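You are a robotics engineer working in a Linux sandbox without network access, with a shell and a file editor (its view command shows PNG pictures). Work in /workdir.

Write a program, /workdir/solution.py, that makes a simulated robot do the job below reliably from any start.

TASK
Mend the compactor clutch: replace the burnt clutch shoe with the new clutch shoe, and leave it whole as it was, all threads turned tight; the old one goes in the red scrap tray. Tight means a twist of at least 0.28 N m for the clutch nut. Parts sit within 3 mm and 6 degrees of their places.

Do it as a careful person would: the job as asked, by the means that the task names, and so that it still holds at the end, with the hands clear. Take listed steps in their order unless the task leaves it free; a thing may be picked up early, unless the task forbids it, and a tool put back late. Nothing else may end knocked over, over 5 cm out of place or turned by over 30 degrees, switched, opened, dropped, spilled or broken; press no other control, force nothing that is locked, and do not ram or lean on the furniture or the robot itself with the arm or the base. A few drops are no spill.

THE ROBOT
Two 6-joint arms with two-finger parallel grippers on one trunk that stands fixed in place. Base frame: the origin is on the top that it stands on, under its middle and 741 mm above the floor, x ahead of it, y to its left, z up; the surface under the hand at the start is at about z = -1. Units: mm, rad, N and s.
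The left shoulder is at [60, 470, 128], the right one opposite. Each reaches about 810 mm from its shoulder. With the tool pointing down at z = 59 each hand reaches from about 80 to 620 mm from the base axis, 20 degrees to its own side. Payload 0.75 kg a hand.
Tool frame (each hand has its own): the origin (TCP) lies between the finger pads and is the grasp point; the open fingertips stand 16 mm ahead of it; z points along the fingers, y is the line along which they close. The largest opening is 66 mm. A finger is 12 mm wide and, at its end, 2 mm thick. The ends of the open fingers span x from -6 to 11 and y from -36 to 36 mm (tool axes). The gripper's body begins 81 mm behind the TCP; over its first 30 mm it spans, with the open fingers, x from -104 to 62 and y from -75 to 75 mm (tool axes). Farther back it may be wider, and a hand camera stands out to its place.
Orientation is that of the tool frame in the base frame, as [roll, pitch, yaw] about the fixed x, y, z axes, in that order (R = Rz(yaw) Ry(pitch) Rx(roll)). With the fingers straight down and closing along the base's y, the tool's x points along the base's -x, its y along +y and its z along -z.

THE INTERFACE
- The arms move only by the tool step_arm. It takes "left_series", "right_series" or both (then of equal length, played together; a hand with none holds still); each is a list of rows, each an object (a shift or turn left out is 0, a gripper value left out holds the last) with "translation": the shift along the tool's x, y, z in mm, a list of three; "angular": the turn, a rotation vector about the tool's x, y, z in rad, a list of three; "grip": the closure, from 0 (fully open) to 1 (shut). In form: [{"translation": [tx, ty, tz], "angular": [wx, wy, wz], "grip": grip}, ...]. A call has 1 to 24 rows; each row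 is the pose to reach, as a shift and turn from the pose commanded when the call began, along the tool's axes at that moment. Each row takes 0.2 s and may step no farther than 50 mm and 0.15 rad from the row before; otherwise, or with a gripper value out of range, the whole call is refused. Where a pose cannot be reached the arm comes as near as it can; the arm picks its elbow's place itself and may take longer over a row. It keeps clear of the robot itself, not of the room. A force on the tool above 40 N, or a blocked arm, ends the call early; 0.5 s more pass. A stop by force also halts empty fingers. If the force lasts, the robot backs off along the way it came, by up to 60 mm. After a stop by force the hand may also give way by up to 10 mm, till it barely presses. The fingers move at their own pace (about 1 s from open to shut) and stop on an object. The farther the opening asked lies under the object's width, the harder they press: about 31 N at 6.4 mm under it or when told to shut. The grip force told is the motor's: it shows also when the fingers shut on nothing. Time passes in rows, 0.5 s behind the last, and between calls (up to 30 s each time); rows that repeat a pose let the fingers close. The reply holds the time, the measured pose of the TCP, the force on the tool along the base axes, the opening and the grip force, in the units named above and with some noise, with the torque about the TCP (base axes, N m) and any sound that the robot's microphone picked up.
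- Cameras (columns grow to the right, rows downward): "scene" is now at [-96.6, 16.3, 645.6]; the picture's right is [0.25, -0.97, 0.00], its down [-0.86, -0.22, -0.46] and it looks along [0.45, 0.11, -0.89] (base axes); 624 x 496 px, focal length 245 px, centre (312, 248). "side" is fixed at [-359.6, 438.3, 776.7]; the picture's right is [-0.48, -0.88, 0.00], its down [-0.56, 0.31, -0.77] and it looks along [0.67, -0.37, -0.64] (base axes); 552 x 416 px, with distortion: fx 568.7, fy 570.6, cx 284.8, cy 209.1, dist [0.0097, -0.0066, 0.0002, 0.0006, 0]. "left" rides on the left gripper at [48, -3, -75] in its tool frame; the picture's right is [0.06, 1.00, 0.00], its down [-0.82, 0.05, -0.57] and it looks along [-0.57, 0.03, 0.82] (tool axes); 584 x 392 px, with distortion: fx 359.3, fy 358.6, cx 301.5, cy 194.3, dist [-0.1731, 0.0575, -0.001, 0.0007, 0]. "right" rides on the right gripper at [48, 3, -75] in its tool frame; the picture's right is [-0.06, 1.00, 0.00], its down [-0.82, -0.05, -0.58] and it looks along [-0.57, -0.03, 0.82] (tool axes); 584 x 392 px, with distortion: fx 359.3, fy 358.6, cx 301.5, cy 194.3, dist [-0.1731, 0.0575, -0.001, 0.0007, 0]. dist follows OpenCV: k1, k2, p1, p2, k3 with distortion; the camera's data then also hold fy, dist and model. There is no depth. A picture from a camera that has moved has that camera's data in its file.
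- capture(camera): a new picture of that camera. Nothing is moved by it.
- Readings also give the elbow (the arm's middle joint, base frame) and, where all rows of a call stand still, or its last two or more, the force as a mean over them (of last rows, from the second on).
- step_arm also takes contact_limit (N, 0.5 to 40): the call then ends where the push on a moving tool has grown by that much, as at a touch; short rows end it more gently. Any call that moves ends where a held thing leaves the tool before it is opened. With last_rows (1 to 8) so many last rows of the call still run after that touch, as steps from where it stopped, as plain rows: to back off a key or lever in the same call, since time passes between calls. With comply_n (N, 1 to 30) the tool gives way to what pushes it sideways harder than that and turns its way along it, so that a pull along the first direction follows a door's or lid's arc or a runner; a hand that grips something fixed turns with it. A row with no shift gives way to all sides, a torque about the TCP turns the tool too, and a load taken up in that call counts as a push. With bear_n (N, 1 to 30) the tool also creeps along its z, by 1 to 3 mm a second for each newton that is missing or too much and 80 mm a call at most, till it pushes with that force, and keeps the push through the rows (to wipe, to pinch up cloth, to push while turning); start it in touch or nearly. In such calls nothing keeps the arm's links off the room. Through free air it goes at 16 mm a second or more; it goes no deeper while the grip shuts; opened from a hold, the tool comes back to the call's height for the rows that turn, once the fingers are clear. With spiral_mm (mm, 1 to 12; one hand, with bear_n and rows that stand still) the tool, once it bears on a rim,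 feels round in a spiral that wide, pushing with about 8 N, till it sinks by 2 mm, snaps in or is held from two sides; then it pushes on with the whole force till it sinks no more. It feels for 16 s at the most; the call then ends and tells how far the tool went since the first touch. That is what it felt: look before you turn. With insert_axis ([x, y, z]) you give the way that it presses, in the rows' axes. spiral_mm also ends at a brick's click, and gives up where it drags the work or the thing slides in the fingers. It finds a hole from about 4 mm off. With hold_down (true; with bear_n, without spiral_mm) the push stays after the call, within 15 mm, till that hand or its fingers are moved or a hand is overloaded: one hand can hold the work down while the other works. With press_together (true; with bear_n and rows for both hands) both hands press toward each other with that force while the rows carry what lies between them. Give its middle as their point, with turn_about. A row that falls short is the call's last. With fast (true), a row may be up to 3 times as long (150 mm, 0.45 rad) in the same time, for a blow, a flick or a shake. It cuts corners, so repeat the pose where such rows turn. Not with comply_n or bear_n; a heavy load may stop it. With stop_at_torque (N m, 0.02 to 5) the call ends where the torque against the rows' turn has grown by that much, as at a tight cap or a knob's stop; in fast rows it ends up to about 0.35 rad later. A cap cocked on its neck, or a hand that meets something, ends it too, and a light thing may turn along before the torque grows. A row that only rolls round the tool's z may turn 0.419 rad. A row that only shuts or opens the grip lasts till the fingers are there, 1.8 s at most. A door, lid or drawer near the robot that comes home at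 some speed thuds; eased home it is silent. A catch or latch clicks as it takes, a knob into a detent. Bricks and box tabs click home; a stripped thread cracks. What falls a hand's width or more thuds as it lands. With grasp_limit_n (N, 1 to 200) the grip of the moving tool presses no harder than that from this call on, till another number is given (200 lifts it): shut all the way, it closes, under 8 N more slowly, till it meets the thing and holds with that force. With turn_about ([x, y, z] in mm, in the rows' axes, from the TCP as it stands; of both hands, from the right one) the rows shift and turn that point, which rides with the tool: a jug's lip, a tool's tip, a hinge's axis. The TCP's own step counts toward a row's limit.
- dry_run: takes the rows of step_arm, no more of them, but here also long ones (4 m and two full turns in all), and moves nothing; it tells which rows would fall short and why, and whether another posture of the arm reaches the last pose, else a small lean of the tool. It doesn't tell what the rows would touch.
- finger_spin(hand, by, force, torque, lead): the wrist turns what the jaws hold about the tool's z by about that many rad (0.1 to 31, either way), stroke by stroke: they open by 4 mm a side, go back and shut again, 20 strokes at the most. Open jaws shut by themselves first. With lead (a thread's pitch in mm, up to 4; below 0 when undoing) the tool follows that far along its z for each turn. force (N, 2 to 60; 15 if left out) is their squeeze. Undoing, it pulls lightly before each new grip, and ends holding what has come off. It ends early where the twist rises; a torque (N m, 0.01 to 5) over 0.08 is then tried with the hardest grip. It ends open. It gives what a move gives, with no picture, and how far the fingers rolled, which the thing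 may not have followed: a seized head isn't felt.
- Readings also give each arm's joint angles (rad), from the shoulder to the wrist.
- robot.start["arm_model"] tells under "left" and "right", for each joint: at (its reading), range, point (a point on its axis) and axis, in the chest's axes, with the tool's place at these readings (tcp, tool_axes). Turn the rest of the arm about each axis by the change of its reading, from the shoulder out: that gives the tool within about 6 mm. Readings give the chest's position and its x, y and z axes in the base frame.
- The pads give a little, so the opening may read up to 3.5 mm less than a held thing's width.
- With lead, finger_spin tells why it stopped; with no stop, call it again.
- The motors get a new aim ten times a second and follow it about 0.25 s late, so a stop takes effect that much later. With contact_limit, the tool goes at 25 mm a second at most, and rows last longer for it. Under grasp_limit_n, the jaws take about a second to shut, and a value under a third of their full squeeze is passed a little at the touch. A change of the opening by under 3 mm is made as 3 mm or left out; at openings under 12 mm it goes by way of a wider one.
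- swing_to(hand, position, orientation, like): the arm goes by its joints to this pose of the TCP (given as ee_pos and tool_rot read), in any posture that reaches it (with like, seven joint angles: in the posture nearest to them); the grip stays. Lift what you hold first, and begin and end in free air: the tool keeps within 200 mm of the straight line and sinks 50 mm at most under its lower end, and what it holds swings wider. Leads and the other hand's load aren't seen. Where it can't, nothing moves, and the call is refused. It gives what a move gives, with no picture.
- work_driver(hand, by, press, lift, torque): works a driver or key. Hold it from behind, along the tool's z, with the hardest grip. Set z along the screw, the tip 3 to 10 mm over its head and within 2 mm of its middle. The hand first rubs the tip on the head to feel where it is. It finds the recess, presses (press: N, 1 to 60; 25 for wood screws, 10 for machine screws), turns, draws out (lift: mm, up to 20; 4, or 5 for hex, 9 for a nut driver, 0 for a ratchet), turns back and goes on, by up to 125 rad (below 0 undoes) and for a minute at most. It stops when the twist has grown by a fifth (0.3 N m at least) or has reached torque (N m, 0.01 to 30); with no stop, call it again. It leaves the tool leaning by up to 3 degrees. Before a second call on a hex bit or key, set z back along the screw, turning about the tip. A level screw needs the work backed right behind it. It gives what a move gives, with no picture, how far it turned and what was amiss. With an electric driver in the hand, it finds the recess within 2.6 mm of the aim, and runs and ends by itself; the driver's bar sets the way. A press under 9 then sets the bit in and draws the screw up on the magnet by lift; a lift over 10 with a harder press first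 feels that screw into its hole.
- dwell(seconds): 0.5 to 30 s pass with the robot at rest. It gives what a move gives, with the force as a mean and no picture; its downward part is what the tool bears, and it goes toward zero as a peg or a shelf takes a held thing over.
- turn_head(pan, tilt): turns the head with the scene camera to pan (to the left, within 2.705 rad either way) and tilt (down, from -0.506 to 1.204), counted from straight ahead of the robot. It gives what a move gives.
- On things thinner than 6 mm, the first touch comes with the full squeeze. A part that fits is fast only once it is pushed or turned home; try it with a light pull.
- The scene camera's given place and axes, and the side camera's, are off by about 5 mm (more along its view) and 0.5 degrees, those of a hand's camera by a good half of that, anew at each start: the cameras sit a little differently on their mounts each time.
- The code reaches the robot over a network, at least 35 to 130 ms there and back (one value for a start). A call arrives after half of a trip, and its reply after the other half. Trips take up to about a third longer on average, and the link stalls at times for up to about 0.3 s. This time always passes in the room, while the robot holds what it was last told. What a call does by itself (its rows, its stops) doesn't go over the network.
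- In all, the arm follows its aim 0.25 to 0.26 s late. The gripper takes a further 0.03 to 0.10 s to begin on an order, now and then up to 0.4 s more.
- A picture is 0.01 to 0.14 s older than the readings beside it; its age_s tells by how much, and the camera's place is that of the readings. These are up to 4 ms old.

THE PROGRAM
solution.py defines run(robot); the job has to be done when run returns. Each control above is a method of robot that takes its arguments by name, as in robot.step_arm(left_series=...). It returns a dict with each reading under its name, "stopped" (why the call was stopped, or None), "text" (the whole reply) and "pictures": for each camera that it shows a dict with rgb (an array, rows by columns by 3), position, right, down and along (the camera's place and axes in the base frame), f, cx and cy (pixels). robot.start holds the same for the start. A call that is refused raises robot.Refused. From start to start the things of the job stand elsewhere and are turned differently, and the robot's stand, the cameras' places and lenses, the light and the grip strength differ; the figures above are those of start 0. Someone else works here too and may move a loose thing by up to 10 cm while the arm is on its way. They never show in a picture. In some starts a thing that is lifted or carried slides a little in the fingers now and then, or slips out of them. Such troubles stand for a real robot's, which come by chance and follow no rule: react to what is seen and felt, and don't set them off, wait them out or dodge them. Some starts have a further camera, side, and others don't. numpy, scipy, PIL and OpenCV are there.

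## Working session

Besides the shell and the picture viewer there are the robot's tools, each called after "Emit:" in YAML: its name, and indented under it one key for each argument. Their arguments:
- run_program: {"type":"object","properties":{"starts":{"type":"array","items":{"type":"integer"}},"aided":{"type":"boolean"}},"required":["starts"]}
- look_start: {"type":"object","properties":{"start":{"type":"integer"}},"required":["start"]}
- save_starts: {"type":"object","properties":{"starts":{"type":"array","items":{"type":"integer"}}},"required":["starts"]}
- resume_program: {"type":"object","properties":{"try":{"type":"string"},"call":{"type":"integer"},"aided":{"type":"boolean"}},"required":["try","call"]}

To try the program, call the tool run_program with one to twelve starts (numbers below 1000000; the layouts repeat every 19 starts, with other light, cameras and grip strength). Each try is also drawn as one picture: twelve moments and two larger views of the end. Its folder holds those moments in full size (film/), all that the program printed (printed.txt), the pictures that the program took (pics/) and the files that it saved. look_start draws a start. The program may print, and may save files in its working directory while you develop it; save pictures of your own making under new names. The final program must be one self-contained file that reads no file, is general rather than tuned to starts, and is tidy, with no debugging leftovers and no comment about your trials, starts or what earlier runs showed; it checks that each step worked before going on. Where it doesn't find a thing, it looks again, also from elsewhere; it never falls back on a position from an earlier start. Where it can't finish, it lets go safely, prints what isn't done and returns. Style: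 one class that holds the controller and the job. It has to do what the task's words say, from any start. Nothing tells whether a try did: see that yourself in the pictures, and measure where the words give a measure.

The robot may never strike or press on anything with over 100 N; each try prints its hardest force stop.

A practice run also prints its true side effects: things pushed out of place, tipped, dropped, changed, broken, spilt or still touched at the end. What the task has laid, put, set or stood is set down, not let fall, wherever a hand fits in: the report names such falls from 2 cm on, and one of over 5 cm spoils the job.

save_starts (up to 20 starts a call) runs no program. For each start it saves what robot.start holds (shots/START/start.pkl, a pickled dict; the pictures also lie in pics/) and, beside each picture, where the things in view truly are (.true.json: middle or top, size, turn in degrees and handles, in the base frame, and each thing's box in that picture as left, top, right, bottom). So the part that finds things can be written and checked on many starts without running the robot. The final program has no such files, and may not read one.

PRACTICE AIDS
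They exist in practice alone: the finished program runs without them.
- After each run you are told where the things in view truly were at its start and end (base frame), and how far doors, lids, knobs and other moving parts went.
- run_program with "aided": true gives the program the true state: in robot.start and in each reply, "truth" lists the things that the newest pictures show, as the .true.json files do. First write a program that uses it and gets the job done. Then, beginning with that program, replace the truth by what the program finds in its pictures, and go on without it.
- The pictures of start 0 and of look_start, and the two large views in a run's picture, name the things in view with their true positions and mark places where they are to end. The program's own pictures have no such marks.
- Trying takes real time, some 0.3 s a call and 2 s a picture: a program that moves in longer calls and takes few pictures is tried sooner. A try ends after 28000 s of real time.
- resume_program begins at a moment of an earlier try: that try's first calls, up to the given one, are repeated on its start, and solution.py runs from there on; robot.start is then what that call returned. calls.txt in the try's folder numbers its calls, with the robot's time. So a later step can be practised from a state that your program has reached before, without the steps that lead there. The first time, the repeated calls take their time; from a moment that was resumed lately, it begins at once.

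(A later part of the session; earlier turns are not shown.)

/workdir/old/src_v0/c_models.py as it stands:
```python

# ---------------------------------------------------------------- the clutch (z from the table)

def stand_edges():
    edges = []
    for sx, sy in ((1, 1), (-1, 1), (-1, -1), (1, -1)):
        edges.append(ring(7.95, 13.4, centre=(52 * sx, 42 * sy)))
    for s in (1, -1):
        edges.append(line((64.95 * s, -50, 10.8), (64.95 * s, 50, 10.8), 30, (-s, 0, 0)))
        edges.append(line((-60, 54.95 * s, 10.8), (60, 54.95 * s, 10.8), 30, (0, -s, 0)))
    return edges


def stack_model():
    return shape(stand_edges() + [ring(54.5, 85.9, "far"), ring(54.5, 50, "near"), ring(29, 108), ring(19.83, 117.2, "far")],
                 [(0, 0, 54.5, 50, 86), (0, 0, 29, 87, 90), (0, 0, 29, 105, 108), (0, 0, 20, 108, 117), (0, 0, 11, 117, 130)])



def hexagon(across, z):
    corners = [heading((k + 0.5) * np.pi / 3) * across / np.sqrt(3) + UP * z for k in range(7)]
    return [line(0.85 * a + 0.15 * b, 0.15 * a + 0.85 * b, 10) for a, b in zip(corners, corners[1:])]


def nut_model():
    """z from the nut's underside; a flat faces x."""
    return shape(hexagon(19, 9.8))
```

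```bash
cd /workdir && cat src/a_head.py src/b_geom.py src/c_models.py
```

```text
"""Replace the burnt shoe of a compactor clutch.

The robot takes the stack apart (nut, washer, sheave, drum, cover), parks the parts on the table,
swaps the shoe and builds the stack up again. Where one arm cannot reach both ends of a part's
way, it leaves the part on the table for the other. Every pose comes from fitting the parts' edges
in the hand cameras' pictures; the same fits calibrate the arms, whose readings are off by some
degrees. Units are mm, rad, N and N m.
"""
from types import SimpleNamespace

import cv2
import numpy as np
from scipy.ndimage import maximum_filter
from scipy.optimize import least_squares
from scipy.spatial.transform import Rotation

UP = np.array([0.0, 0.0, 1.0])

# The arms.
TICK = 2 * np.pi / 4096                                       # resolution of the joint readings
FRICTION = np.array([6, 11, 9, 4.5, 5, 9.5]) * 1e-3           # lag of a moving joint behind its aim
GIVE = np.array([0, 2.5, 7.0, 0, 0, 0]) * 1e-6                # a joint's sag for each N mm of load
JOINT_DOUBT = np.radians([2.0, 0.7, 0.9, 2.5, 2.5, 2.5])      # how far a joint's reading may be off
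WRIST = np.array([0.0, 0.0, -200.0])                          # in the tool's frame
ROLL = 2.85                                                   # usable roll of the wrist, either way
OPEN = 66.0
FINGERTIP = 16.0                                              # ahead of the TCP
# A finger's corners, y counted from its pad: the tip's two, then points on its long edges.
FINGER = np.array([[8.26, -0.1, 16], [-1.27, -0.13, 16], [-23.83, 6.27, -45],
                   [8.69, 2.43, 15], [15.65, 17.91, -20]])

# The pictures.
EDGE_NOISE = 1.0                                              # px, generous as neighbours err alike
CELL = 4.0                                                    # of the table's plan
PLAN = np.dstack(np.meshgrid(np.arange(-200, 800, CELL), np.arange(-700, 700, CELL)))

# The job; heights count from the table.
SEAT, TABLE, TRAY = "on the clutch", "on the table", "in the scrap tray"
PLATE_HALF, PLATE_TOP = np.array([65.0, 55.0]), 10.8
TRAY_HALF, TRAY_FLOOR, TRAY_RIM = np.array([80.0, 60.0]), 4.0, 35.0
HUB_TOP, PIN_TOP, SHAFT_TOP = 46.0, 60.5, 128.9
SHOE_MIDDLE = 38.4                                            # from the shaft's axis
PITCH = 1.75
TIGHT = 0.42                                                  # as read: 0.28, the wrist's friction and a margin

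# ---------------------------------------------------------------- poses (4 x 4 matrices)

def pose(shift=(0, 0, 0), turn=(0, 0, 0)):
    """The pose with this shift and this rotation vector."""
    T = np.eye(4)
    T[:3, :3] = cv2.Rodrigues(np.array(turn, float))[0]
    T[:3, 3] = shift
    return T


def inverse(T):
    I = np.eye(4)
    I[:3, :3] = T[:3, :3].T
    I[:3, 3] = -T[:3, :3].T @ T[:3, 3]
    return I


def apply(T, points):
    return np.asarray(points, float) @ T[:3, :3].T + T[:3, 3]


def turn_of(T):
    return Rotation.from_matrix(T[:3, :3]).as_rotvec()


def twist_of(T):
    """Shift and rotation vector of a pose as six numbers."""
    return np.r_[T[:3, 3], turn_of(T)]


def yaw_of(T):
    return np.arctan2(T[1, 0], T[0, 0])


def tilt_of(T):
    return np.arccos(min(1.0, abs(T[2, 2])))


def wrap(angle, period=2 * np.pi):
    return (angle + period / 2) % period - period / 2


def heading(angle):
    return np.array([np.cos(angle), np.sin(angle), 0.0])


def upright(place, yaw=0.0):
    return pose(place, (0, 0, yaw))


def downward(place, yaw):
    """Tool pose with the fingers straight down and the camera looking along this yaw."""
    return upright(place, yaw) @ np.diag([-1.0, 1.0, -1.0, 1.0])


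def raised(T, height):
    return pose(UP * height) @ T


def apart(places, place):
    """Level distance."""
    return np.linalg.norm(np.asarray(places)[..., :2] - place[:2], axis=-1)


def within(T, half, places):
    """Which places lie in the level rectangle with these half sides about the pose."""
    return (np.abs((places[..., :2] - T[:2, 3]) @ T[:2, :2]) < half).all(-1)


def excess(value):
    return np.maximum(value, 0)


def between(A, B, share):
    T = A @ pose(turn=turn_of(inverse(A) @ B) * share)
    T[:3, 3] = A[:3, 3] + (B[:3, 3] - A[:3, 3]) * share
    return T


# ---------------------------------------------------------------- arm kinematics

def forward(arm, q):
    """Tool pose at joint angles q, and its Jacobian (shift over turn)."""
    T = np.eye(4)
    points, axes = [], []
    for point, axis, angle in zip(arm.points, arm.axes, q):
        points.append(T[:3, :3] @ point + T[:3, 3])
        axes.append(T[:3, :3] @ axis)
        step = pose(turn=axis * angle)
        step[:3, 3] = point - step[:3, :3] @ point
        T = T @ step
    T = T @ arm.home
    axes = np.array(axes)
    return T, np.vstack([np.cross(axes, T[:3, 3] - np.array(points)).T, axes.T])


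def backward(arm, goal, q):
    """Joint angles near q that give the pose, or None if there are none."""
    weight = np.array([1, 1, 1, 200, 200, 200.0])
    q = np.array(q, float)
    for _ in range(40):
        T, J = forward(arm, q)
        error = np.r_[goal[:3, 3] - T[:3, 3], turn_of(goal @ inverse(T))] * weight
        if np.linalg.norm(error) < 0.005:
            return q
        J = J * weight[:, None]
        step = np.linalg.solve(J.T @ J + np.eye(6), J.T @ error)
        q += step / max(1.0, np.abs(step).max() / 0.4)
    return None


# ---------------------------------------------------------------- pictures

def view_of(picture):
    """A picture made ready for searching."""
    smooth = cv2.GaussianBlur(np.asarray(picture["rgb"], np.float32), (0, 0), 0.7)
    grain = np.median(np.linalg.norm(smooth[:, 1:] - smooth[:, :-1], axis=2))
    clear = np.zeros(smooth.shape[:2], np.uint8)
    clear[4:-4, 4:-4] = 1
    return SimpleNamespace(
        smooth=smooth, faint=max(2.5, 2.5 * grain), clear=clear, camera=camera_pose(picture),
        focus=np.array([picture["f"], picture.get("fy", picture["f"])]),
        centre=np.array([picture["cx"], picture["cy"]]), dist=picture.get("dist", np.zeros(5)))


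def camera_pose(picture):
    T = np.eye(4)
    axes = np.array([picture["right"], picture["down"], picture["along"]], float).T
    T[:3, :3] = Rotation.from_matrix(axes).as_matrix()
    T[:3, 3] = picture["position"]
    return T


def project(view, points):
    """Pixels of points that are given in the camera's frame."""
    depth = np.maximum(points[..., 2], 1.0)
    x, y = points[..., 0] / depth, points[..., 1] / depth
    k1, k2, p1, p2, k3 = view.dist
    r2 = np.minimum(x * x + y * y, 4.0)
    gain = 1 + r2 * (k1 + r2 * (k2 + r2 * k3))
    u = x * gain + 2 * p1 * x * y + p2 * (r2 + 2 * x * x)
    v = y * gain + 2 * p2 * x * y + p1 * (r2 + 2 * y * y)
    return np.stack([u, v], -1) * view.focus + view.centre


def sample(image, pixels):
    """Interpolated values of the image at an array of pixels."""
    flat = np.asarray(pixels, np.float32).reshape(-1, 2)
    rows = np.resize(flat, ((len(flat) + 999) // 1000 + 1, 1000, 2))
    values = cv2.remap(image, rows, None, cv2.INTER_LINEAR, borderMode=cv2.BORDER_REPLICATE)
    return values.reshape(-1, *image.shape[2:])[:len(flat)].reshape(*pixels.shape[:-1], *image.shape[2:])


def in_sight(view, pixels):
    """Which pixels lie in the picture and are not masked."""
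    height, width = view.clear.shape
    u = np.clip(np.round(pixels[..., 0]), 0, width - 1).astype(int)
    v = np.clip(np.round(pixels[..., 1]), 0, height - 1).astype(int)
    return view.clear[v, u] > 0


def colours_at(view, places, z):
    """The picture's colours at level places, and which of them are in sight."""
    points = np.concatenate([places[..., :2], np.full((*places.shape[:-1], 1), z)], -1)
    seen = apply(inverse(view.camera), points)
    pixels = project(view, seen)
    return sample(view.smooth, pixels), in_sight(view, pixels) & (seen[..., 2] > 20)


def kinds_at(view, z):
    """The table's plan at the level z, sorted by colour. Colours count relative to the table's own."""
    colours, shown = colours_at(view, PLAN, z)
    middle = shown & (apart(PLAN, np.array([200, 0])) < 280)
    tint = np.log((colours + 8) / (np.median(colours[middle], axis=0) + 8))
    red, green, blue = np.moveaxis(tint, -1, 0)
    return SimpleNamespace(
        bare=shown & (tint.std(-1) < 0.055) & (np.abs(green) < 0.5),
        red=shown & (red - green > 0.65), dark=shown & (red < -0.3) & (red - green < 0.45),
        yellow=shown & (green - blue > 0.35) & (red - green < 0.55) & (green > -0.3))


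def share_around(mask, inner, outer):
    """For each cell of the plan, the share of a ring around it that the mask covers."""
    span = np.arange(-(outer // CELL), outer // CELL + 1) * CELL
    radius = np.hypot(*np.meshgrid(span, span))
    kernel = np.float32((radius >= inner) & (radius <= outer))
    return cv2.filter2D(np.float32(mask), -1, kernel / kernel.sum())


def peaks(score, size, least, count):
    """Indices of the few highest scores that lie more than size cells apart."""
    score, found = score.copy(), []
    while len(found) < count and score.max() > least:
        row, column = np.unravel_index(score.argmax(), score.shape)
        score[max(row - size, 0):row + size + 1, max(column - size, 0):column + size + 1] = least
        found.append((row, column))
    return found


def room_in(mask):
    """For each cell of the plan, how far it lies inside the mask."""
    return cv2.distanceTransform(np.uint8(mask), cv2.DIST_L2, 5) * CELL


# ---------------------------------------------------------------- edge models

def ring(radius, z, side="all", centre=(0, 0), half=np.pi):
    """A level circle or arc; side tells whether its near part, its far part or all of it shows."""
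    count = int(np.clip(radius * half, 28, 130))
    angle = ((np.arange(count) + 0.5) / count * 2 - 1) * half
    out = np.c_[np.cos(angle), np.sin(angle), np.zeros(count)]
    facing = {"near": 1, "far": -1, "all": 0}[side]
    return out * radius + [*centre, z], np.cross(UP, out), out * facing


def line(start, end, count, facing=(0, 0, 0)):
    """A straight edge that shows from the side that it is facing."""
    start, end = np.array(start, float), np.array(end, float)
    points = start + (end - start) * ((np.arange(count) + 0.5) / count)[:, None]
    along = (end - start) / np.linalg.norm(end - start)
    return points, np.tile(along, (count, 1)), np.tile(np.array(facing, float), (count, 1))


def shape(edges, solids=()):
    """Edges, and upright cylinders (x, y, radius, bottom, top) that may hide them."""
    points, tangents, facing = (np.concatenate(column) for column in zip(*edges))
    return SimpleNamespace(points=points, tangents=tangents, facing=facing, solids=list(solids))


def moved_edges(T, model):
    return apply(T, model.points), model.tangents @ T[:3, :3].T, model.facing @ T[:3, :3].T


def moved_solids(T, solids):
    return [(*apply(T, [x, y, bottom])[:2], radius, *apply(T, [[x, y, bottom], [x, y, top]])[:, 2])
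            for x, y, radius, bottom, top in solids]


def hidden(points, eye, solids):
    """Which points are behind one of the cylinders as seen from the eye."""
    sight = eye - points
    rise = np.where(np.abs(sight[:, 2]) < 1e-6, 1e-6, sight[:, 2])
    behind = np.zeros(len(points), bool)
    for x, y, radius, bottom, top in solids:
        ends = np.clip((np.array([[bottom + 0.3], [top - 0.3]]) - points[:, 2]) / rise, 0, 1)
        first, last = ends.min(0), ends.max(0)
        offset = points[:, :2] - [x, y]
        nearest = -(offset * sight[:, :2]).sum(1) / ((sight[:, :2] ** 2).sum(1) + 1e-9)
        nearest = np.clip(nearest, first, last)[:, None]
        behind |= (last > first) & (np.linalg.norm(offset + sight[:, :2] * nearest, axis=1) < radius - 0.4)
    return behind


def outline(view, model, seen):
    """The model's visible edge points with their pixels and normals; seen is its pose in the camera."""
    eye = inverse(seen)[:3, 3]
    shows = ((eye - model.points) * model.facing).sum(1) >= 0
    shows &= ~hidden(model.points, eye, model.solids)
    pixels = project(view, apply(seen, model.points))
    along = project(view, apply(seen, model.points + 0.1 * model.tangents)) - pixels
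    normals = along[:, ::-1] * [-1, 1] / (np.linalg.norm(along, axis=1, keepdims=True) + 1e-9)
    return model.points[shows], pixels[shows], normals[shows]


def nearest_edges(view, pixels, normals, reach):
    """For each pixel the offset along its normal to the likeliest edge, and whether there is one."""
    steps = np.arange(-reach - 1, reach + 1.01, 0.5)
    across = pixels[:, None] + normals[:, None] * steps[:, None]
    along = (normals[:, ::-1] * [-1.3, 1.3])[:, None]
    profile = sum(sample(view.smooth, across + k * along) for k in (-1, 0, 1)) / 3
    slope = np.linalg.norm(profile[:, 2:] - profile[:, :-2], axis=2)
    middle, steps = slope[:, 1:-1], steps[2:-2]
    peak = (middle >= slope[:, 2:]) & (middle > slope[:, :-2]) & (middle > view.faint)
    merit = np.where(peak, np.sqrt(middle) * np.exp(-(steps / reach) ** 2), 0)
    best, rows = merit.argmax(1), np.arange(len(pixels))
    before, here, after = (slope[rows, best + k] for k in range(3))
    offset = steps[best] + 0.25 * (before - after) / np.minimum(before - 2 * here + after, -1e-6)
    return offset, merit.max(1) > 0


def fit_edges(view, model, guess, spread, reaches=(7, 5, 3, 2), pivot=(0, 0, 0)):
    """Refine a model's pose in the camera. spread is the doubt in its six coordinates about the pivot."""
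    about = pose(pivot)
    spread = np.array(spread, float)

    def seen_at(x):
        return guess @ about @ pose(x[:3], x[3:]) @ inverse(about)

    x = np.zeros(6)
    fit = SimpleNamespace(seen=guess, support=0.0, count=0, doubt=np.diag(spread ** 2))
    for reach in reaches:
        points, pixels, normals = outline(view, model, seen_at(x))
        shown = in_sight(view, pixels)
        if shown.sum() < 12:
            return fit
        offset, found = nearest_edges(view, pixels[shown], normals[shown], reach)
        points, normals = points[shown][found], normals[shown][found]
        targets = pixels[shown][found] + normals * offset[found, None]

        def misses(x):
            return ((project(view, apply(seen_at(x), points)) - targets) * normals).sum(1)

        for _ in range(4):
            miss = misses(x)
            J = np.array([(misses(x + d) - miss) / d.sum() for d in np.diag([.01] * 3 + [1e-4] * 3)]).T
            weight = 1 / (1 + (miss / (reach / 4)) ** 2) / EDGE_NOISE ** 2
            information = J.T @ (J * weight[:, None]) + np.diag(spread ** -2)
            x = x - np.linalg.solve(information, J.T @ (weight * miss) + x / spread ** 2)
        count = int((np.abs(misses(x)) < 0.9).sum())
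        fit = SimpleNamespace(seen=seen_at(x), support=count / shown.sum(), count=count,
                              doubt=np.linalg.inv(information))
    return fit


def edge_field(image, faint, blur):
    """Per pixel the doubled direction of the nearby edges, of length 1 on a clear edge."""
    dx = cv2.Sobel(image, cv2.CV_32F, 1, 0) / 8
    dy = cv2.Sobel(image, cv2.CV_32F, 0, 1) / 8
    xx, yy, xy = (cv2.GaussianBlur((a * b).sum(2), (0, 0), blur) for a, b in ((dx, dx), (dy, dy), (dx, dy)))
    return np.dstack([xx - yy, 2 * xy]) / (xx + yy + (1.3 * faint) ** 2)[..., None]


def scan_edges(view, model, guess, shifts, blur, keep=3):
    """Try the model at all these shifts (in its own frame); give the best few poses that lie apart."""
    points, _, normals = outline(view, model, guess)
    thin = max(1, len(points) // 120)
    points, normals = points[::thin], normals[::thin]
    doubled = np.c_[normals[:, 0] ** 2 - normals[:, 1] ** 2, 2 * normals[:, 0] * normals[:, 1]]
    pixels = project(view, apply(guess, points + shifts[:, None]))
    shown = in_sight(view, pixels)
    score = ((sample(edge_field(view.smooth, view.faint, blur), pixels) * doubled).sum(2) * shown).sum(1)
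    score /= np.maximum(shown.sum(1), 0.6 * len(points))
    near = 3 * blur * guess[2, 3] / view.focus[0]
    poses = []
    for _ in range(keep):
        best = shifts[score.argmax()]
        poses.append(guess @ pose(best))
        score[apart(shifts, best) < near] = -1
    return poses


def face_scores(view, part, places, z):
    """How well the part's top face fits at each of its yaws and places (1 mm apart), standing at the level z."""
    colours, shown = colours_at(view, places, z + part.face)
    field = edge_field(colours, view.faint, 1.3) * shown[..., None]
    on_face = np.abs(part.model.points[:, 2] - part.face) < 0.1
    half = int(part.radius) + 2
    scores = []
    for yaw in part.yaws:
        points, tangents, _ = (column[on_face] for column in moved_edges(upright((half, half, 0), yaw), part.model))
        tx, ty = tangents[:, :2].T
        kernel = np.zeros((2 * half + 1, 2 * half + 1, 2), np.float32)
        np.add.at(kernel, tuple(np.round(points[:, 1::-1]).astype(int).T), np.c_[ty * ty - tx * tx, -2 * tx * ty])
        scores.append(sum(cv2.filter2D(field[..., k], -1, kernel[..., k]) for k in (0, 1)) / len(points))
    return np.array(scores)


def grid(radius, step, levels=(0,)):
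    """Level shifts within a radius, at each of the heights."""
    span = np.arange(-(radius // step), radius // step + 1) * step
    shifts = np.array(np.meshgrid(span, span, levels), float).reshape(3, -1).T
    return shifts[np.hypot(shifts[:, 0], shifts[:, 1]) <= radius]


# ---------------------------------------------------------------- the hand

def hand_points(gap):
    """Points on the outside of the fingers, the camera and the gripper's body, in the tool's frame."""
    fingers = [(x, side * (gap / 2 + 2.4 + 0.44 * up), FINGERTIP - up)
               for up in range(0, 100, 15) for side in (1, -1) for x in (-1.3 - 0.37 * up, 8.3 + 0.2 * up)]
    camera = [(x, y, -62) for x in (35, 65) for y in (-22, 0, 22)]
    body = [(x, y, -81) for x in np.linspace(-104, 62, 8) for y in np.linspace(-75, 75, 7)]
    return np.array(fingers + camera + body)


def finger_edges(gap):
    """The fingers' outlines in the tool's frame."""
    edges = []
    for side in (1, -1):
        near, far, inner, heel, outer = (FINGER + [0, gap / 2, 0]) * [1, side, 1]
        edges += [line(0.85 * near + 0.15 * far, 0.15 * near + 0.85 * far, 14),
                  line(0.97 * far + 0.03 * inner, inner, 30), line(0.97 * heel + 0.03 * outer, outer, 25)]
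    return shape(edges)


def mask_fingers(view, mount, gap):
    """Take the fingers out of the part of the picture that is searched."""
    cover = np.zeros_like(view.clear)
    height, width = cover.shape
    for side in (1, -1):
        near, far, inner, heel, outer = (FINGER + [0, gap / 2, 0]) * [1, side, 1]
        corners = [outer, heel, near, far, (far + inner) / 2, inner, inner + 0.15 * (inner - far)]
        pixels = project(view, apply(inverse(mount), corners))
        border = width * (1 + 3 * side)
        rest = [[pixels[-1, 0], 2 * height], [border, 2 * height], [border, pixels[0, 1] - 30]]
        cv2.fillPoly(cover, [np.round(np.vstack([pixels, rest])).astype(np.int32)], 1)
    view.clear[cv2.dilate(cover, np.ones((7, 7), np.uint8)) > 0] = 0



# ---------------------------------------------------------------- the clutch

def hexagon(across, z, facing=0):
    corners = [heading((k + 0.5) * np.pi / 3) * across / np.sqrt(3) + UP * z for k in range(7)]
    return [line(0.85 * a + 0.15 * b, 0.15 * a + 0.85 * b, 10, (a + b) * [facing, facing, 0])
            for a, b in zip(corners, corners[1:])]


def stand_model():
    """The plate with its bolts, the hub and the shaft."""
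    edges = [ring(7.95, 13.4, centre=(x, y)) for x in (52, -52) for y in (42, -42)]
    for s in (1, -1):
        edges.append(line((64.95 * s, -50, PLATE_TOP), (64.95 * s, 50, PLATE_TOP), 30, (-s, 0, 0)))
        edges.append(line((-60, 54.95 * s, PLATE_TOP), (60, 54.95 * s, PLATE_TOP), 30, (0, -s, 0)))
    return shape(edges, [(0, 0, 48.8, 38, HUB_TOP), (0, 0, 12.4, 0, 67.7), (0, 0, 9.3, 0, 112), (0, 0, 6, 0, SHAFT_TOP)])


def stack_model():
    """The whole clutch."""
    edges = [moved_edges(np.eye(4), stand_model()), ring(54.5, 85.9, "far"), ring(54.5, 50, "near"),
             ring(29, 108), ring(19.83, 117.2, "far")]
    return shape(edges, [(0, 0, 54.5, 50, 86), (0, 0, 29, 87, 90), (0, 0, 29, 105, 108), (0, 0, 20, 108, 117),
                         (0, 0, 11, 117, 130)])


def shoe_model():
    """A shoe about the middle of its underside; x points away from the shaft."""
    half, axis, chord = np.radians(50), (-SHOE_MIDDLE, 0), 27.15 - SHOE_MIDDLE
    corner, end = np.array([chord, 27.15 * np.tan(half), 20]), heading(half) * 49.9 + [*axis, 20]
    edges = [ring(49.9, 20, "all", axis, half), ring(46.6, 20, "all", axis, half), ring(49.9, 0, "near", axis, half),
             line(corner * [1, -1, 1], corner, 40), line(corner * [1, -1, 0], corner * [1, 1, 0], 30, (-1, 0, 0))]
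    for s in (1, -1):
        edges += [ring(3.93, 20, centre=(37.05 - SHOE_MIDDLE, 15 * s)), line(corner * [1, s, 1], end * [1, s, 1], 6)]
    return shape(edges, [(-y * y / 180, y, 11.2 - y * y / 165, 0, 20) for y in range(-32, 33, 4)])


def shoe_seat(number):
    return upright((0, 0, 0), number * 2 * np.pi / 3) @ pose((SHOE_MIDDLE, 0, HUB_TOP))


def hub_model():
    """The bare hub with its three shoes."""
    shoe, seats = shoe_model(), [shoe_seat(number) for number in range(3)]
    return shape([moved_edges(seat, shoe) for seat in seats],
                 sum((moved_solids(seat, shoe.solids) for seat in seats), stand_model().solids))


def new_part(name, model, face, width, tip, opening, **other):
    """A part, with heights from its underside.

    face: the height of its widest top face. width, tip, opening: how wide it is where the fingers
    take it, how high their tips then are and how far they open. pad: where it then lies along the
    tool's x. yaws: the turns at which it looks different. turns: those at which it is the same.
    """
    part = SimpleNamespace(
        name=name, model=model, face=face, width=width, tip=tip, opening=opening, pad=3.0, weight=1.0,
        radius=apart(model.points, np.zeros(2)).max(), height=model.points[:, 2].max(), entry=SHAFT_TOP,
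        yaws=[0.0], turns=np.arange(12) * np.pi / 6, is_shoe=False, pose=None, seat=None)
    vars(part).update(other)
    return part


def stack_parts():
    """The parts that lie over the shoes, from the top down."""
    nut = shape(hexagon(19.1, 9.6) + hexagon(19.1, 0, 1) + [ring(6.24, 9.6)], [(0, 0, 9.6, 0, 9.6)])
    washer = shape([ring(19.9, 8), ring(6.5, 8), ring(19.9, 0, "near")], [(0, 0, 19.9, 0, 8)])
    sheave = shape([ring(29, 22), ring(16.67, 22), ring(29, 0, "near")], [(0, 0, 29, 0, 22)])
    drum = shape([ring(54.3, 37.5), ring(54.5, 0, "near"), ring(15, 60), ring(9.85, 60), ring(15, 37.5, "near")],
                 [(0, 0, 54.3, 0, 37.5), (0, 0, 15, 37, 60)])
    cover = shape([ring(45.8, 2.6), ring(16.5, 16), ring(9.82, 16), ring(16.8, 2.6, "near")],
                  [(0, 0, 45.8, 0, 2.6), (0, 0, 16.5, 2, 16)])
    return [new_part("nut", nut, 9.6, 19.1, 1.3, 33, seat=pose(UP * 117.2), pad=0.0, weight=0.2,
                     yaws=np.radians(np.arange(0, 60, 15)), turns=np.arange(6) * np.pi / 3),
            new_part("washer", washer, 8, 39.8, 1.5, 54, seat=pose(UP * 109.1), weight=0.4),
            new_part("sheave", sheave, 22, 58, 13, OPEN, seat=pose(UP * 86.3), weight=3.0),
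            new_part("drum", drum, 37.5, 30, 41, 44, seat=pose(UP * 49), weight=6.0),
            new_part("cover", cover, 2.6, 33.6, 5, 48, seat=pose(UP * 67), weight=2.0)]


def new_shoe(name):
    return new_part(name, shoe_model(), 20, 22.8, 13, 31, is_shoe=True, entry=PIN_TOP, weight=1.5,
                    yaws=np.radians(np.arange(0, 360, 7.5)), turns=[0.0])


def grips_on(part):
    """Tool poses in the part's frame. With a plain one the part can be fitted; the others add reach.

    A shoe is taken with the hand tilted away from the shaft, as far as the pads' slant allows.
    """
    yaws, tilts = ([0, np.pi], [0.12, 0.0, -0.12]) if part.is_shoe else (part.turns, [0.0])
    return [SimpleNamespace(
        plain=tilt == tilts[0] and lean == 0, cost=4 * abs(tilt - tilts[0]) + 5 * abs(lean),
        pose=pose(UP * max(part.tip, 1 + 5 * abs(lean)), (0, tilt, 0)) @ downward((0, 0, 0), yaw + np.pi / 2)
        @ pose(turn=(0, lean, 0)) @ pose((-part.pad, 0, -FINGERTIP)))
        for yaw in yaws for tilt in tilts for lean in (0, 0.2, -0.2, -0.45)]
```

```bash
cd /workdir && cat src/d_ctrl.py
```

```text
class Trouble(Exception):
    """A step did not work."""


class Lost(Trouble):
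    """A step did not work, and trying it again would not help."""


class ClutchJob:
    """The controller of the two arms, and the job."""

    def __init__(self, robot):
        self.robot = robot
        self.reading = robot.start
        self.arms = [self.new_arm(name) for name in ("left", "right")]
        self.arm = None                             # the one that is at work
        self.stack = stack_parts()
        self.nut = self.stack[0]
        self.fresh, self.burnt = new_shoe("new shoe"), new_shoe("burnt shoe")
        self.sound = [new_shoe("sound shoe") for _ in range(2)]
        self.parts = self.stack + self.sound + [self.fresh, self.burnt]
        self.stand = stand_model()
        self.clutch = self.clutch_guess = self.tray = None
        self.threaded = True                        # whether the nut is on its thread
        self.sightings = []
        self.scene_shift = np.zeros(3)              # from the scene camera's frame to that of the arms
        self.ground = np.zeros(PLAN.shape[:2])      # heights of all that is no part of the job

    def new_arm(self, name):
        """An arm's model, with all its joints turned back to zero, and its state."""
        start = self.robot.start
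        model = start["arm_model"][name]
        joints = [0, 1, 3, 4, 5, 6]
        chest = np.array(start["chest position"])
        axes = np.array(model["axis"])[joints]
        tool = pose(np.array(model["tcp"]) + chest)
        tool[:3, :3] = Rotation.from_matrix(np.array(model["tool_axes"]).T).as_matrix()
        arm = SimpleNamespace(
            name=name, points=np.array(model["point"])[joints] + chest, home=tool,
            axes=axes / np.linalg.norm(axes, axis=1, keepdims=True), joints=joints,
            zero=np.array(model["at"])[joints], limits=np.array(model["range"])[joints],
            offset=np.zeros(6), lag=np.c_[np.zeros(6), FRICTION],
            lag_doubt=np.tile(np.diag([6e-3, 2e-3]) ** 2, (6, 1, 1)), mount_fit=None,
            holding=None, held=None, calibrated=False)
        arm.limits = arm.limits - arm.zero[:, None]
        arm.shoulder = arm.points[1]
        self.read_arm(arm)
        arm.aim = forward(arm, arm.q)[0]
        arm.mount = arm.read_mount = inverse(arm.aim) @ camera_pose(start["pictures"][name])
        return arm

    # ------------------------------------------------------------ readings

    def call(self, control, **arguments):
        """Use a control that moves or waits, and take in its readings."""
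        try:
            self.reading = getattr(self.robot, control)(**arguments)
        except self.robot.Refused as refusal:
            raise Trouble(f"{control} was refused: {refusal}")
        for arm in self.arms:
            self.read_arm(arm)
        return self.reading

    def read_arm(self, arm):
        T = pose(self.reading[f"{arm.name}_ee_pos"])
        T[:3, :3] = Rotation.from_euler("xyz", self.reading[f"{arm.name}_tool_rot"]).as_matrix()
        q = np.array(self.reading[f"{arm.name}_joint angles"])[arm.joints] - arm.zero
        exact = backward(arm, T, q)
        arm.q = exact if exact is not None and np.abs(exact - q).max() < 4 * TICK else q
        arm.roll = -(arm.axes[5] @ arm.home[:3, 2]) * (arm.q[5] + arm.zero[5])   # anticlockwise from above
        arm.gap = self.reading[f"{arm.name}_finger_gap"]
        arm.twist = self.reading[f"{arm.name}_torque"][2]
        arm.force = np.array(self.reading[f"{arm.name}_contact_force"])

    def tool(self, arm):
        """Where the tool truly is."""
        return forward(arm, arm.q + arm.offset)[0]

    def bearing(self, arm, place):
        """The direction from the arm's shoulder to a place."""
        return np.arctan2(place[1] - arm.shoulder[1], place[0] - arm.shoulder[0])

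    def tool_yaw(self, arm, T):
        """The tool's yaw, counted so that the wrist need not pass its stop."""
        bearing = self.bearing(arm, T[:3, 3])
        return bearing + wrap(yaw_of(T) + np.pi - bearing)

    # ------------------------------------------------------------ motion

    def joints_for(self, arm, goal, near):
        """The joint readings at which the tool is truly at the goal, or None if out of reach."""
        q = backward(arm, goal, near + arm.offset)
        if q is None:
            return None
        q -= arm.offset
        allowed = np.clip(q, arm.limits[:, 0] + 0.04, arm.limits[:, 1] - 0.04)
        return allowed if np.abs(allowed - q).max() < 0.1 and q[2] + arm.zero[2] > 0.33 else None

    def way(self, arm, start, goal, step):
        """Poses along the straight line to the goal."""
        ends = [(T[:3, 3], self.tool_yaw(arm, T)) for T in (start, goal)]
        leans = [turn_of(T @ inverse(downward(*end))) for T, end in zip((start, goal), ends)]
        shift, turn, lean = ends[1][0] - ends[0][0], ends[1][1] - ends[0][1], leans[1] - leans[0]
        angle = abs(turn) + np.linalg.norm(lean)
        count = int(np.ceil(max(np.linalg.norm(shift) / step, angle / min(0.1, step / 100), 1e-6)))
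        return [pose(ends[0][0] + shift * s, leans[0] + lean * s) @ downward((0, 0, 0), ends[0][1] + turn * s)
                for s in np.arange(1, count + 1) / count]

    def follow(self, arm, poses, free=True):
        """Lead the tool through true poses. Each joint is aimed ahead by the lag that its friction causes."""
        q, side, aims = arm.q, np.zeros(6), []
        for goal in poses:
            joints = self.joints_for(arm, goal, q)
            if joints is None and goal is poses[-1]:
                raise Trouble(f"the {arm.name} arm cannot reach {np.round(goal[:3, 3])}")
            if joints is None:
                continue
            before, q = q, joints
            if len(poses) == 1:
                side = np.sign(q - before) * (np.abs(q - before) > 0.55 * TICK)
            else:
                side = np.clip(side + (q - before) / (0.7 * TICK), -1, 1)
            aims.append(q - arm.lag[:, 0] + arm.lag[:, 1] * side)
        start = arm.q
        for first in range(0, len(aims), 22):
            self.send(arm, [forward(arm, aim)[0] for aim in aims[first:first + 22]])
        if free and np.linalg.norm(arm.force - [0, 0, min(0, arm.force[2])]) < 7:
            self.learn_lag(arm, start, side, aims[-1], np.abs(q - before))

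    def send(self, arm, aims):
        """Command poses as they are, one a row."""
        rows, last = [], arm.aim
        for aim in aims:
            step = twist_of(inverse(last) @ aim)
            count = int(max(np.linalg.norm(step[:3]) / 48, np.linalg.norm(step[3:]) / 0.14)) + 1
            rows += [between(last, aim, (k + 1) / count) for k in range(count)]
            last = aim
        for first in range(0, len(rows), 23):
            batch = rows[first:first + 23]
            twists = [twist_of(inverse(arm.aim) @ T) for T in batch + batch[-1:]]
            series = [{"translation": t[:3].tolist(), "angular": t[3:].tolist()} for t in twists]
            self.step(arm, series, batch[-1])

    def step(self, arm, series, aim, **options):
        """Play rows that end at the given aim, and check that they ran and that the load is still held."""
        arm.aim = aim
        reply = self.call("step_arm", **{f"{arm.name}_series": series}, **options)
        stopped = reply["stopped"] or ("it fell short" if "short by" in reply["text"] else None)
        if stopped:
            arm.aim = forward(arm, arm.q)[0]
        part = arm.holding
        if part:
            part.pose = self.tool(arm) @ arm.held
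            if arm.gap < part.width / 2:
                self.set_load(arm, None)
                raise Trouble(f"the {part.name} slipped from the fingers")
        if stopped and "torque grew" not in stopped:
            raise Trouble(f"the {arm.name} arm stopped: {stopped}")

    def learn_lag(self, arm, start, side, aim, pace):
        """Update each joint's sag and friction from where it came to rest (a Kalman filter)."""
        moved = arm.q - start
        side = np.where(np.abs(side) > 0.99, side, np.sign(moved) * (np.abs(moved) > 1.5 * TICK))
        arm.lag_doubt[:, 0, 0] += (0.01 * np.abs(moved).max()) ** 2 + 4e-4 ** 2
        arm.lag_doubt[:, 1, 1] += 2e-4 ** 2
        for j in np.flatnonzero(side):
            row = np.array([1.0, -side[j]])
            doubt = arm.lag_doubt[j]
            gain = doubt @ row / (row @ doubt @ row + 7e-4 ** 2 + (0.08 * pace[j]) ** 2)
            arm.lag[j] += gain * (arm.q[j] - aim[j] - row @ arm.lag[j])
            arm.lag_doubt[j] = doubt - np.outer(gain, row @ doubt)
        arm.lag[:, 1] = np.clip(arm.lag[:, 1], 0.4 * FRICTION, 2.5 * FRICTION)

    def glide(self, arm, poses):
        """Follow poses through free air, easing in at the end."""
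        before = ([self.tool(arm)] + poses)[-2]
        self.follow(arm, poses[:-1] + [between(before, poses[-1], share) for share in (0.65, 0.9, 1.0)])

    def move(self, arm, goal, step=8.0):
        self.glide(arm, self.way(arm, self.tool(arm), goal, step))

    def miss(self, arm, goal):
        """How far the tool is off the goal; its height and its turn count less."""
        T = self.tool(arm)
        return np.linalg.norm(np.r_[(goal[:3, 3] - T[:3, 3]) * [1, 1, 0.5], 40 * turn_of(goal @ inverse(T))])

    def settle(self, arm, goal, enough=0.55):
        for _ in range(7):
            if self.miss(arm, goal) < enough:
                return
            self.follow(arm, [goal])
            enough *= 1.07

    def lean(self, arm, goal, step=2.5):
        """Aim at a true pose with no allowance for friction, so that the arm pulls towards it like a spring."""
        q = self.joints_for(arm, goal, arm.q)
        if q is None:
            raise Trouble(f"the {arm.name} arm cannot reach {np.round(goal[:3, 3])}")
        aim = forward(arm, q - arm.lag[:, 0])[0]
        count = int(np.linalg.norm(aim[:3, 3] - arm.aim[:3, 3]) / step) + 1
        self.send(arm, [between(arm.aim, aim, (k + 1) / count) for k in range(count)])

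    def roll(self, arm, angle, rise=0.0, step=0.4, **options):
        """Turn the wrist alone, clockwise as seen from above."""
        count = int(abs(angle) / step) + 1
        shares = [(k + 1) / count for k in range(count)] + [1.0]
        series = [{"translation": [0, 0, -rise * s], "angular": [0, 0, angle * s]} for s in shares]
        self.step(arm, series, arm.aim @ pose((0, 0, -rise), (0, 0, angle)), **options)

    def set_fingers(self, arm, opening):
        row = {"grip": float(np.clip(1 - opening / OPEN, 0, 1))}
        self.step(arm, [row] * 3, arm.aim)

    def set_load(self, arm, part):
        """Note what the hand holds, and allow for the sag under its weight."""
        gain = (part.weight if part else 0) - (arm.holding.weight if arm.holding else 0)
        sag = GIVE * forward(arm, arm.q)[1][2] * gain
        arm.lag[:, 0] -= sag
        arm.lag_doubt[:, 0, 0] += (0.3 * sag) ** 2
        arm.holding, arm.held = part, inverse(self.tool(arm)) @ part.pose if part else None

    # ------------------------------------------------------------ keeping clear

    @property
    def table(self):
        return 0.0 if self.clutch is None else self.clutch[2, 3]

    def solids(self, without=None):
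        """The camera's mast, the stand and the parts as upright cylinders."""
        solids = [(0, 0, 50, 0, 50), (-15, 0, 40, 0, 600)]
        if self.clutch is not None:
            solids += moved_solids(self.clutch, self.stand.solids)
        for part in self.parts:
            if part is not without and part.pose is not None:
                solids += moved_solids(part.pose, part.model.solids)
        return np.array(solids, float)

    def surface(self, places, solids, margin=0.0):
        """The level of the topmost known thing at or within a margin of each place."""
        heights = np.zeros(places.shape[:-1])
        if self.clutch is not None:
            heights[within(self.clutch, PLATE_HALF + margin, places)] = PLATE_TOP
        if self.tray is not None:
            heights[within(self.tray, TRAY_HALF + margin, places)] = TRAY_RIM
            heights[within(self.tray, TRAY_HALF - 3 - margin, places)] = TRAY_FLOOR
        offsets = places[..., None, :2] - solids[:, :2]
        covered = (offsets ** 2).sum(-1) < (solids[:, 2] + margin) ** 2
        return np.maximum(heights + self.table, np.where(covered, solids[:, 4], -np.inf).max(-1, initial=-np.inf))

    def headroom(self, points, solids, floor):
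        """How far the points are above all things; the bare table counts as being floor high."""
        cells = np.clip(np.round((points[:, :2] - PLAN[0, 0]) / CELL), 0, np.array(PLAN.shape[1::-1]) - 1).astype(int)
        heights = np.maximum(self.surface(points, solids, 11) - self.table, self.ground[cells[:, 1], cells[:, 0]])
        return (points[:, 2] - self.table - np.where(heights > max(floor, TRAY_FLOOR + 1), heights, floor)).min()

    def strain(self, arm, T):
        """How awkward a tool pose is for the arm; infinite if it is out of reach."""
        wrist = apply(T, WRIST)
        stretch = np.linalg.norm(wrist - arm.shoulder)
        roll = abs(wrap(yaw_of(T) + np.pi - self.bearing(arm, wrist)))
        if stretch > 598 or apart(wrist, arm.shoulder) < 140 or stretch < 200 or roll > ROLL:
            return np.inf
        return excess(stretch - 565) / 10 + excess(260 - stretch) / 30 + 0.3 * roll

    def travel(self, arm, goal):
        """Go to a true pose on the lowest way that is clear of everything."""
        self.use(arm)
        points, solids = hand_points(arm.gap), self.solids(arm.holding)
        if arm.holding:
            points = np.vstack([points, apply(arm.held, arm.holding.model.points * [1, 1, 0]), arm.held[:3, 3]])
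        way = [self.tool(arm)] + self.way(arm, self.tool(arm), goal, 22)
        needed = [T[2, 3] + 13 - self.headroom(apply(T, points), solids, 20) for T in way]
        levels = np.maximum(maximum_filter(needed, 3), [T[2, 3] for T in way])
        levels = np.minimum(np.maximum.accumulate(levels), np.maximum.accumulate(levels[::-1])[::-1])
        over = [raised(T, min(level - T[2, 3], 200)) for T, level in zip(way, levels)]
        if levels[0] > way[0][2, 3] + 3:
            self.move(arm, over[0])
        self.glide(arm, over[1:])
        if levels[-1] > goal[2, 3] + 1:
            self.move(arm, goal)

    def use(self, arm):
        """Make this arm the one at work; the other one waits aside."""
        if self.arm and self.arm is not arm:
            self.withdraw(self.arm)
        self.arm = arm

    def withdraw(self, arm):
        self.travel(arm, downward((300, 0.95 * arm.shoulder[1], 300), 0))
        self.arm = None
```

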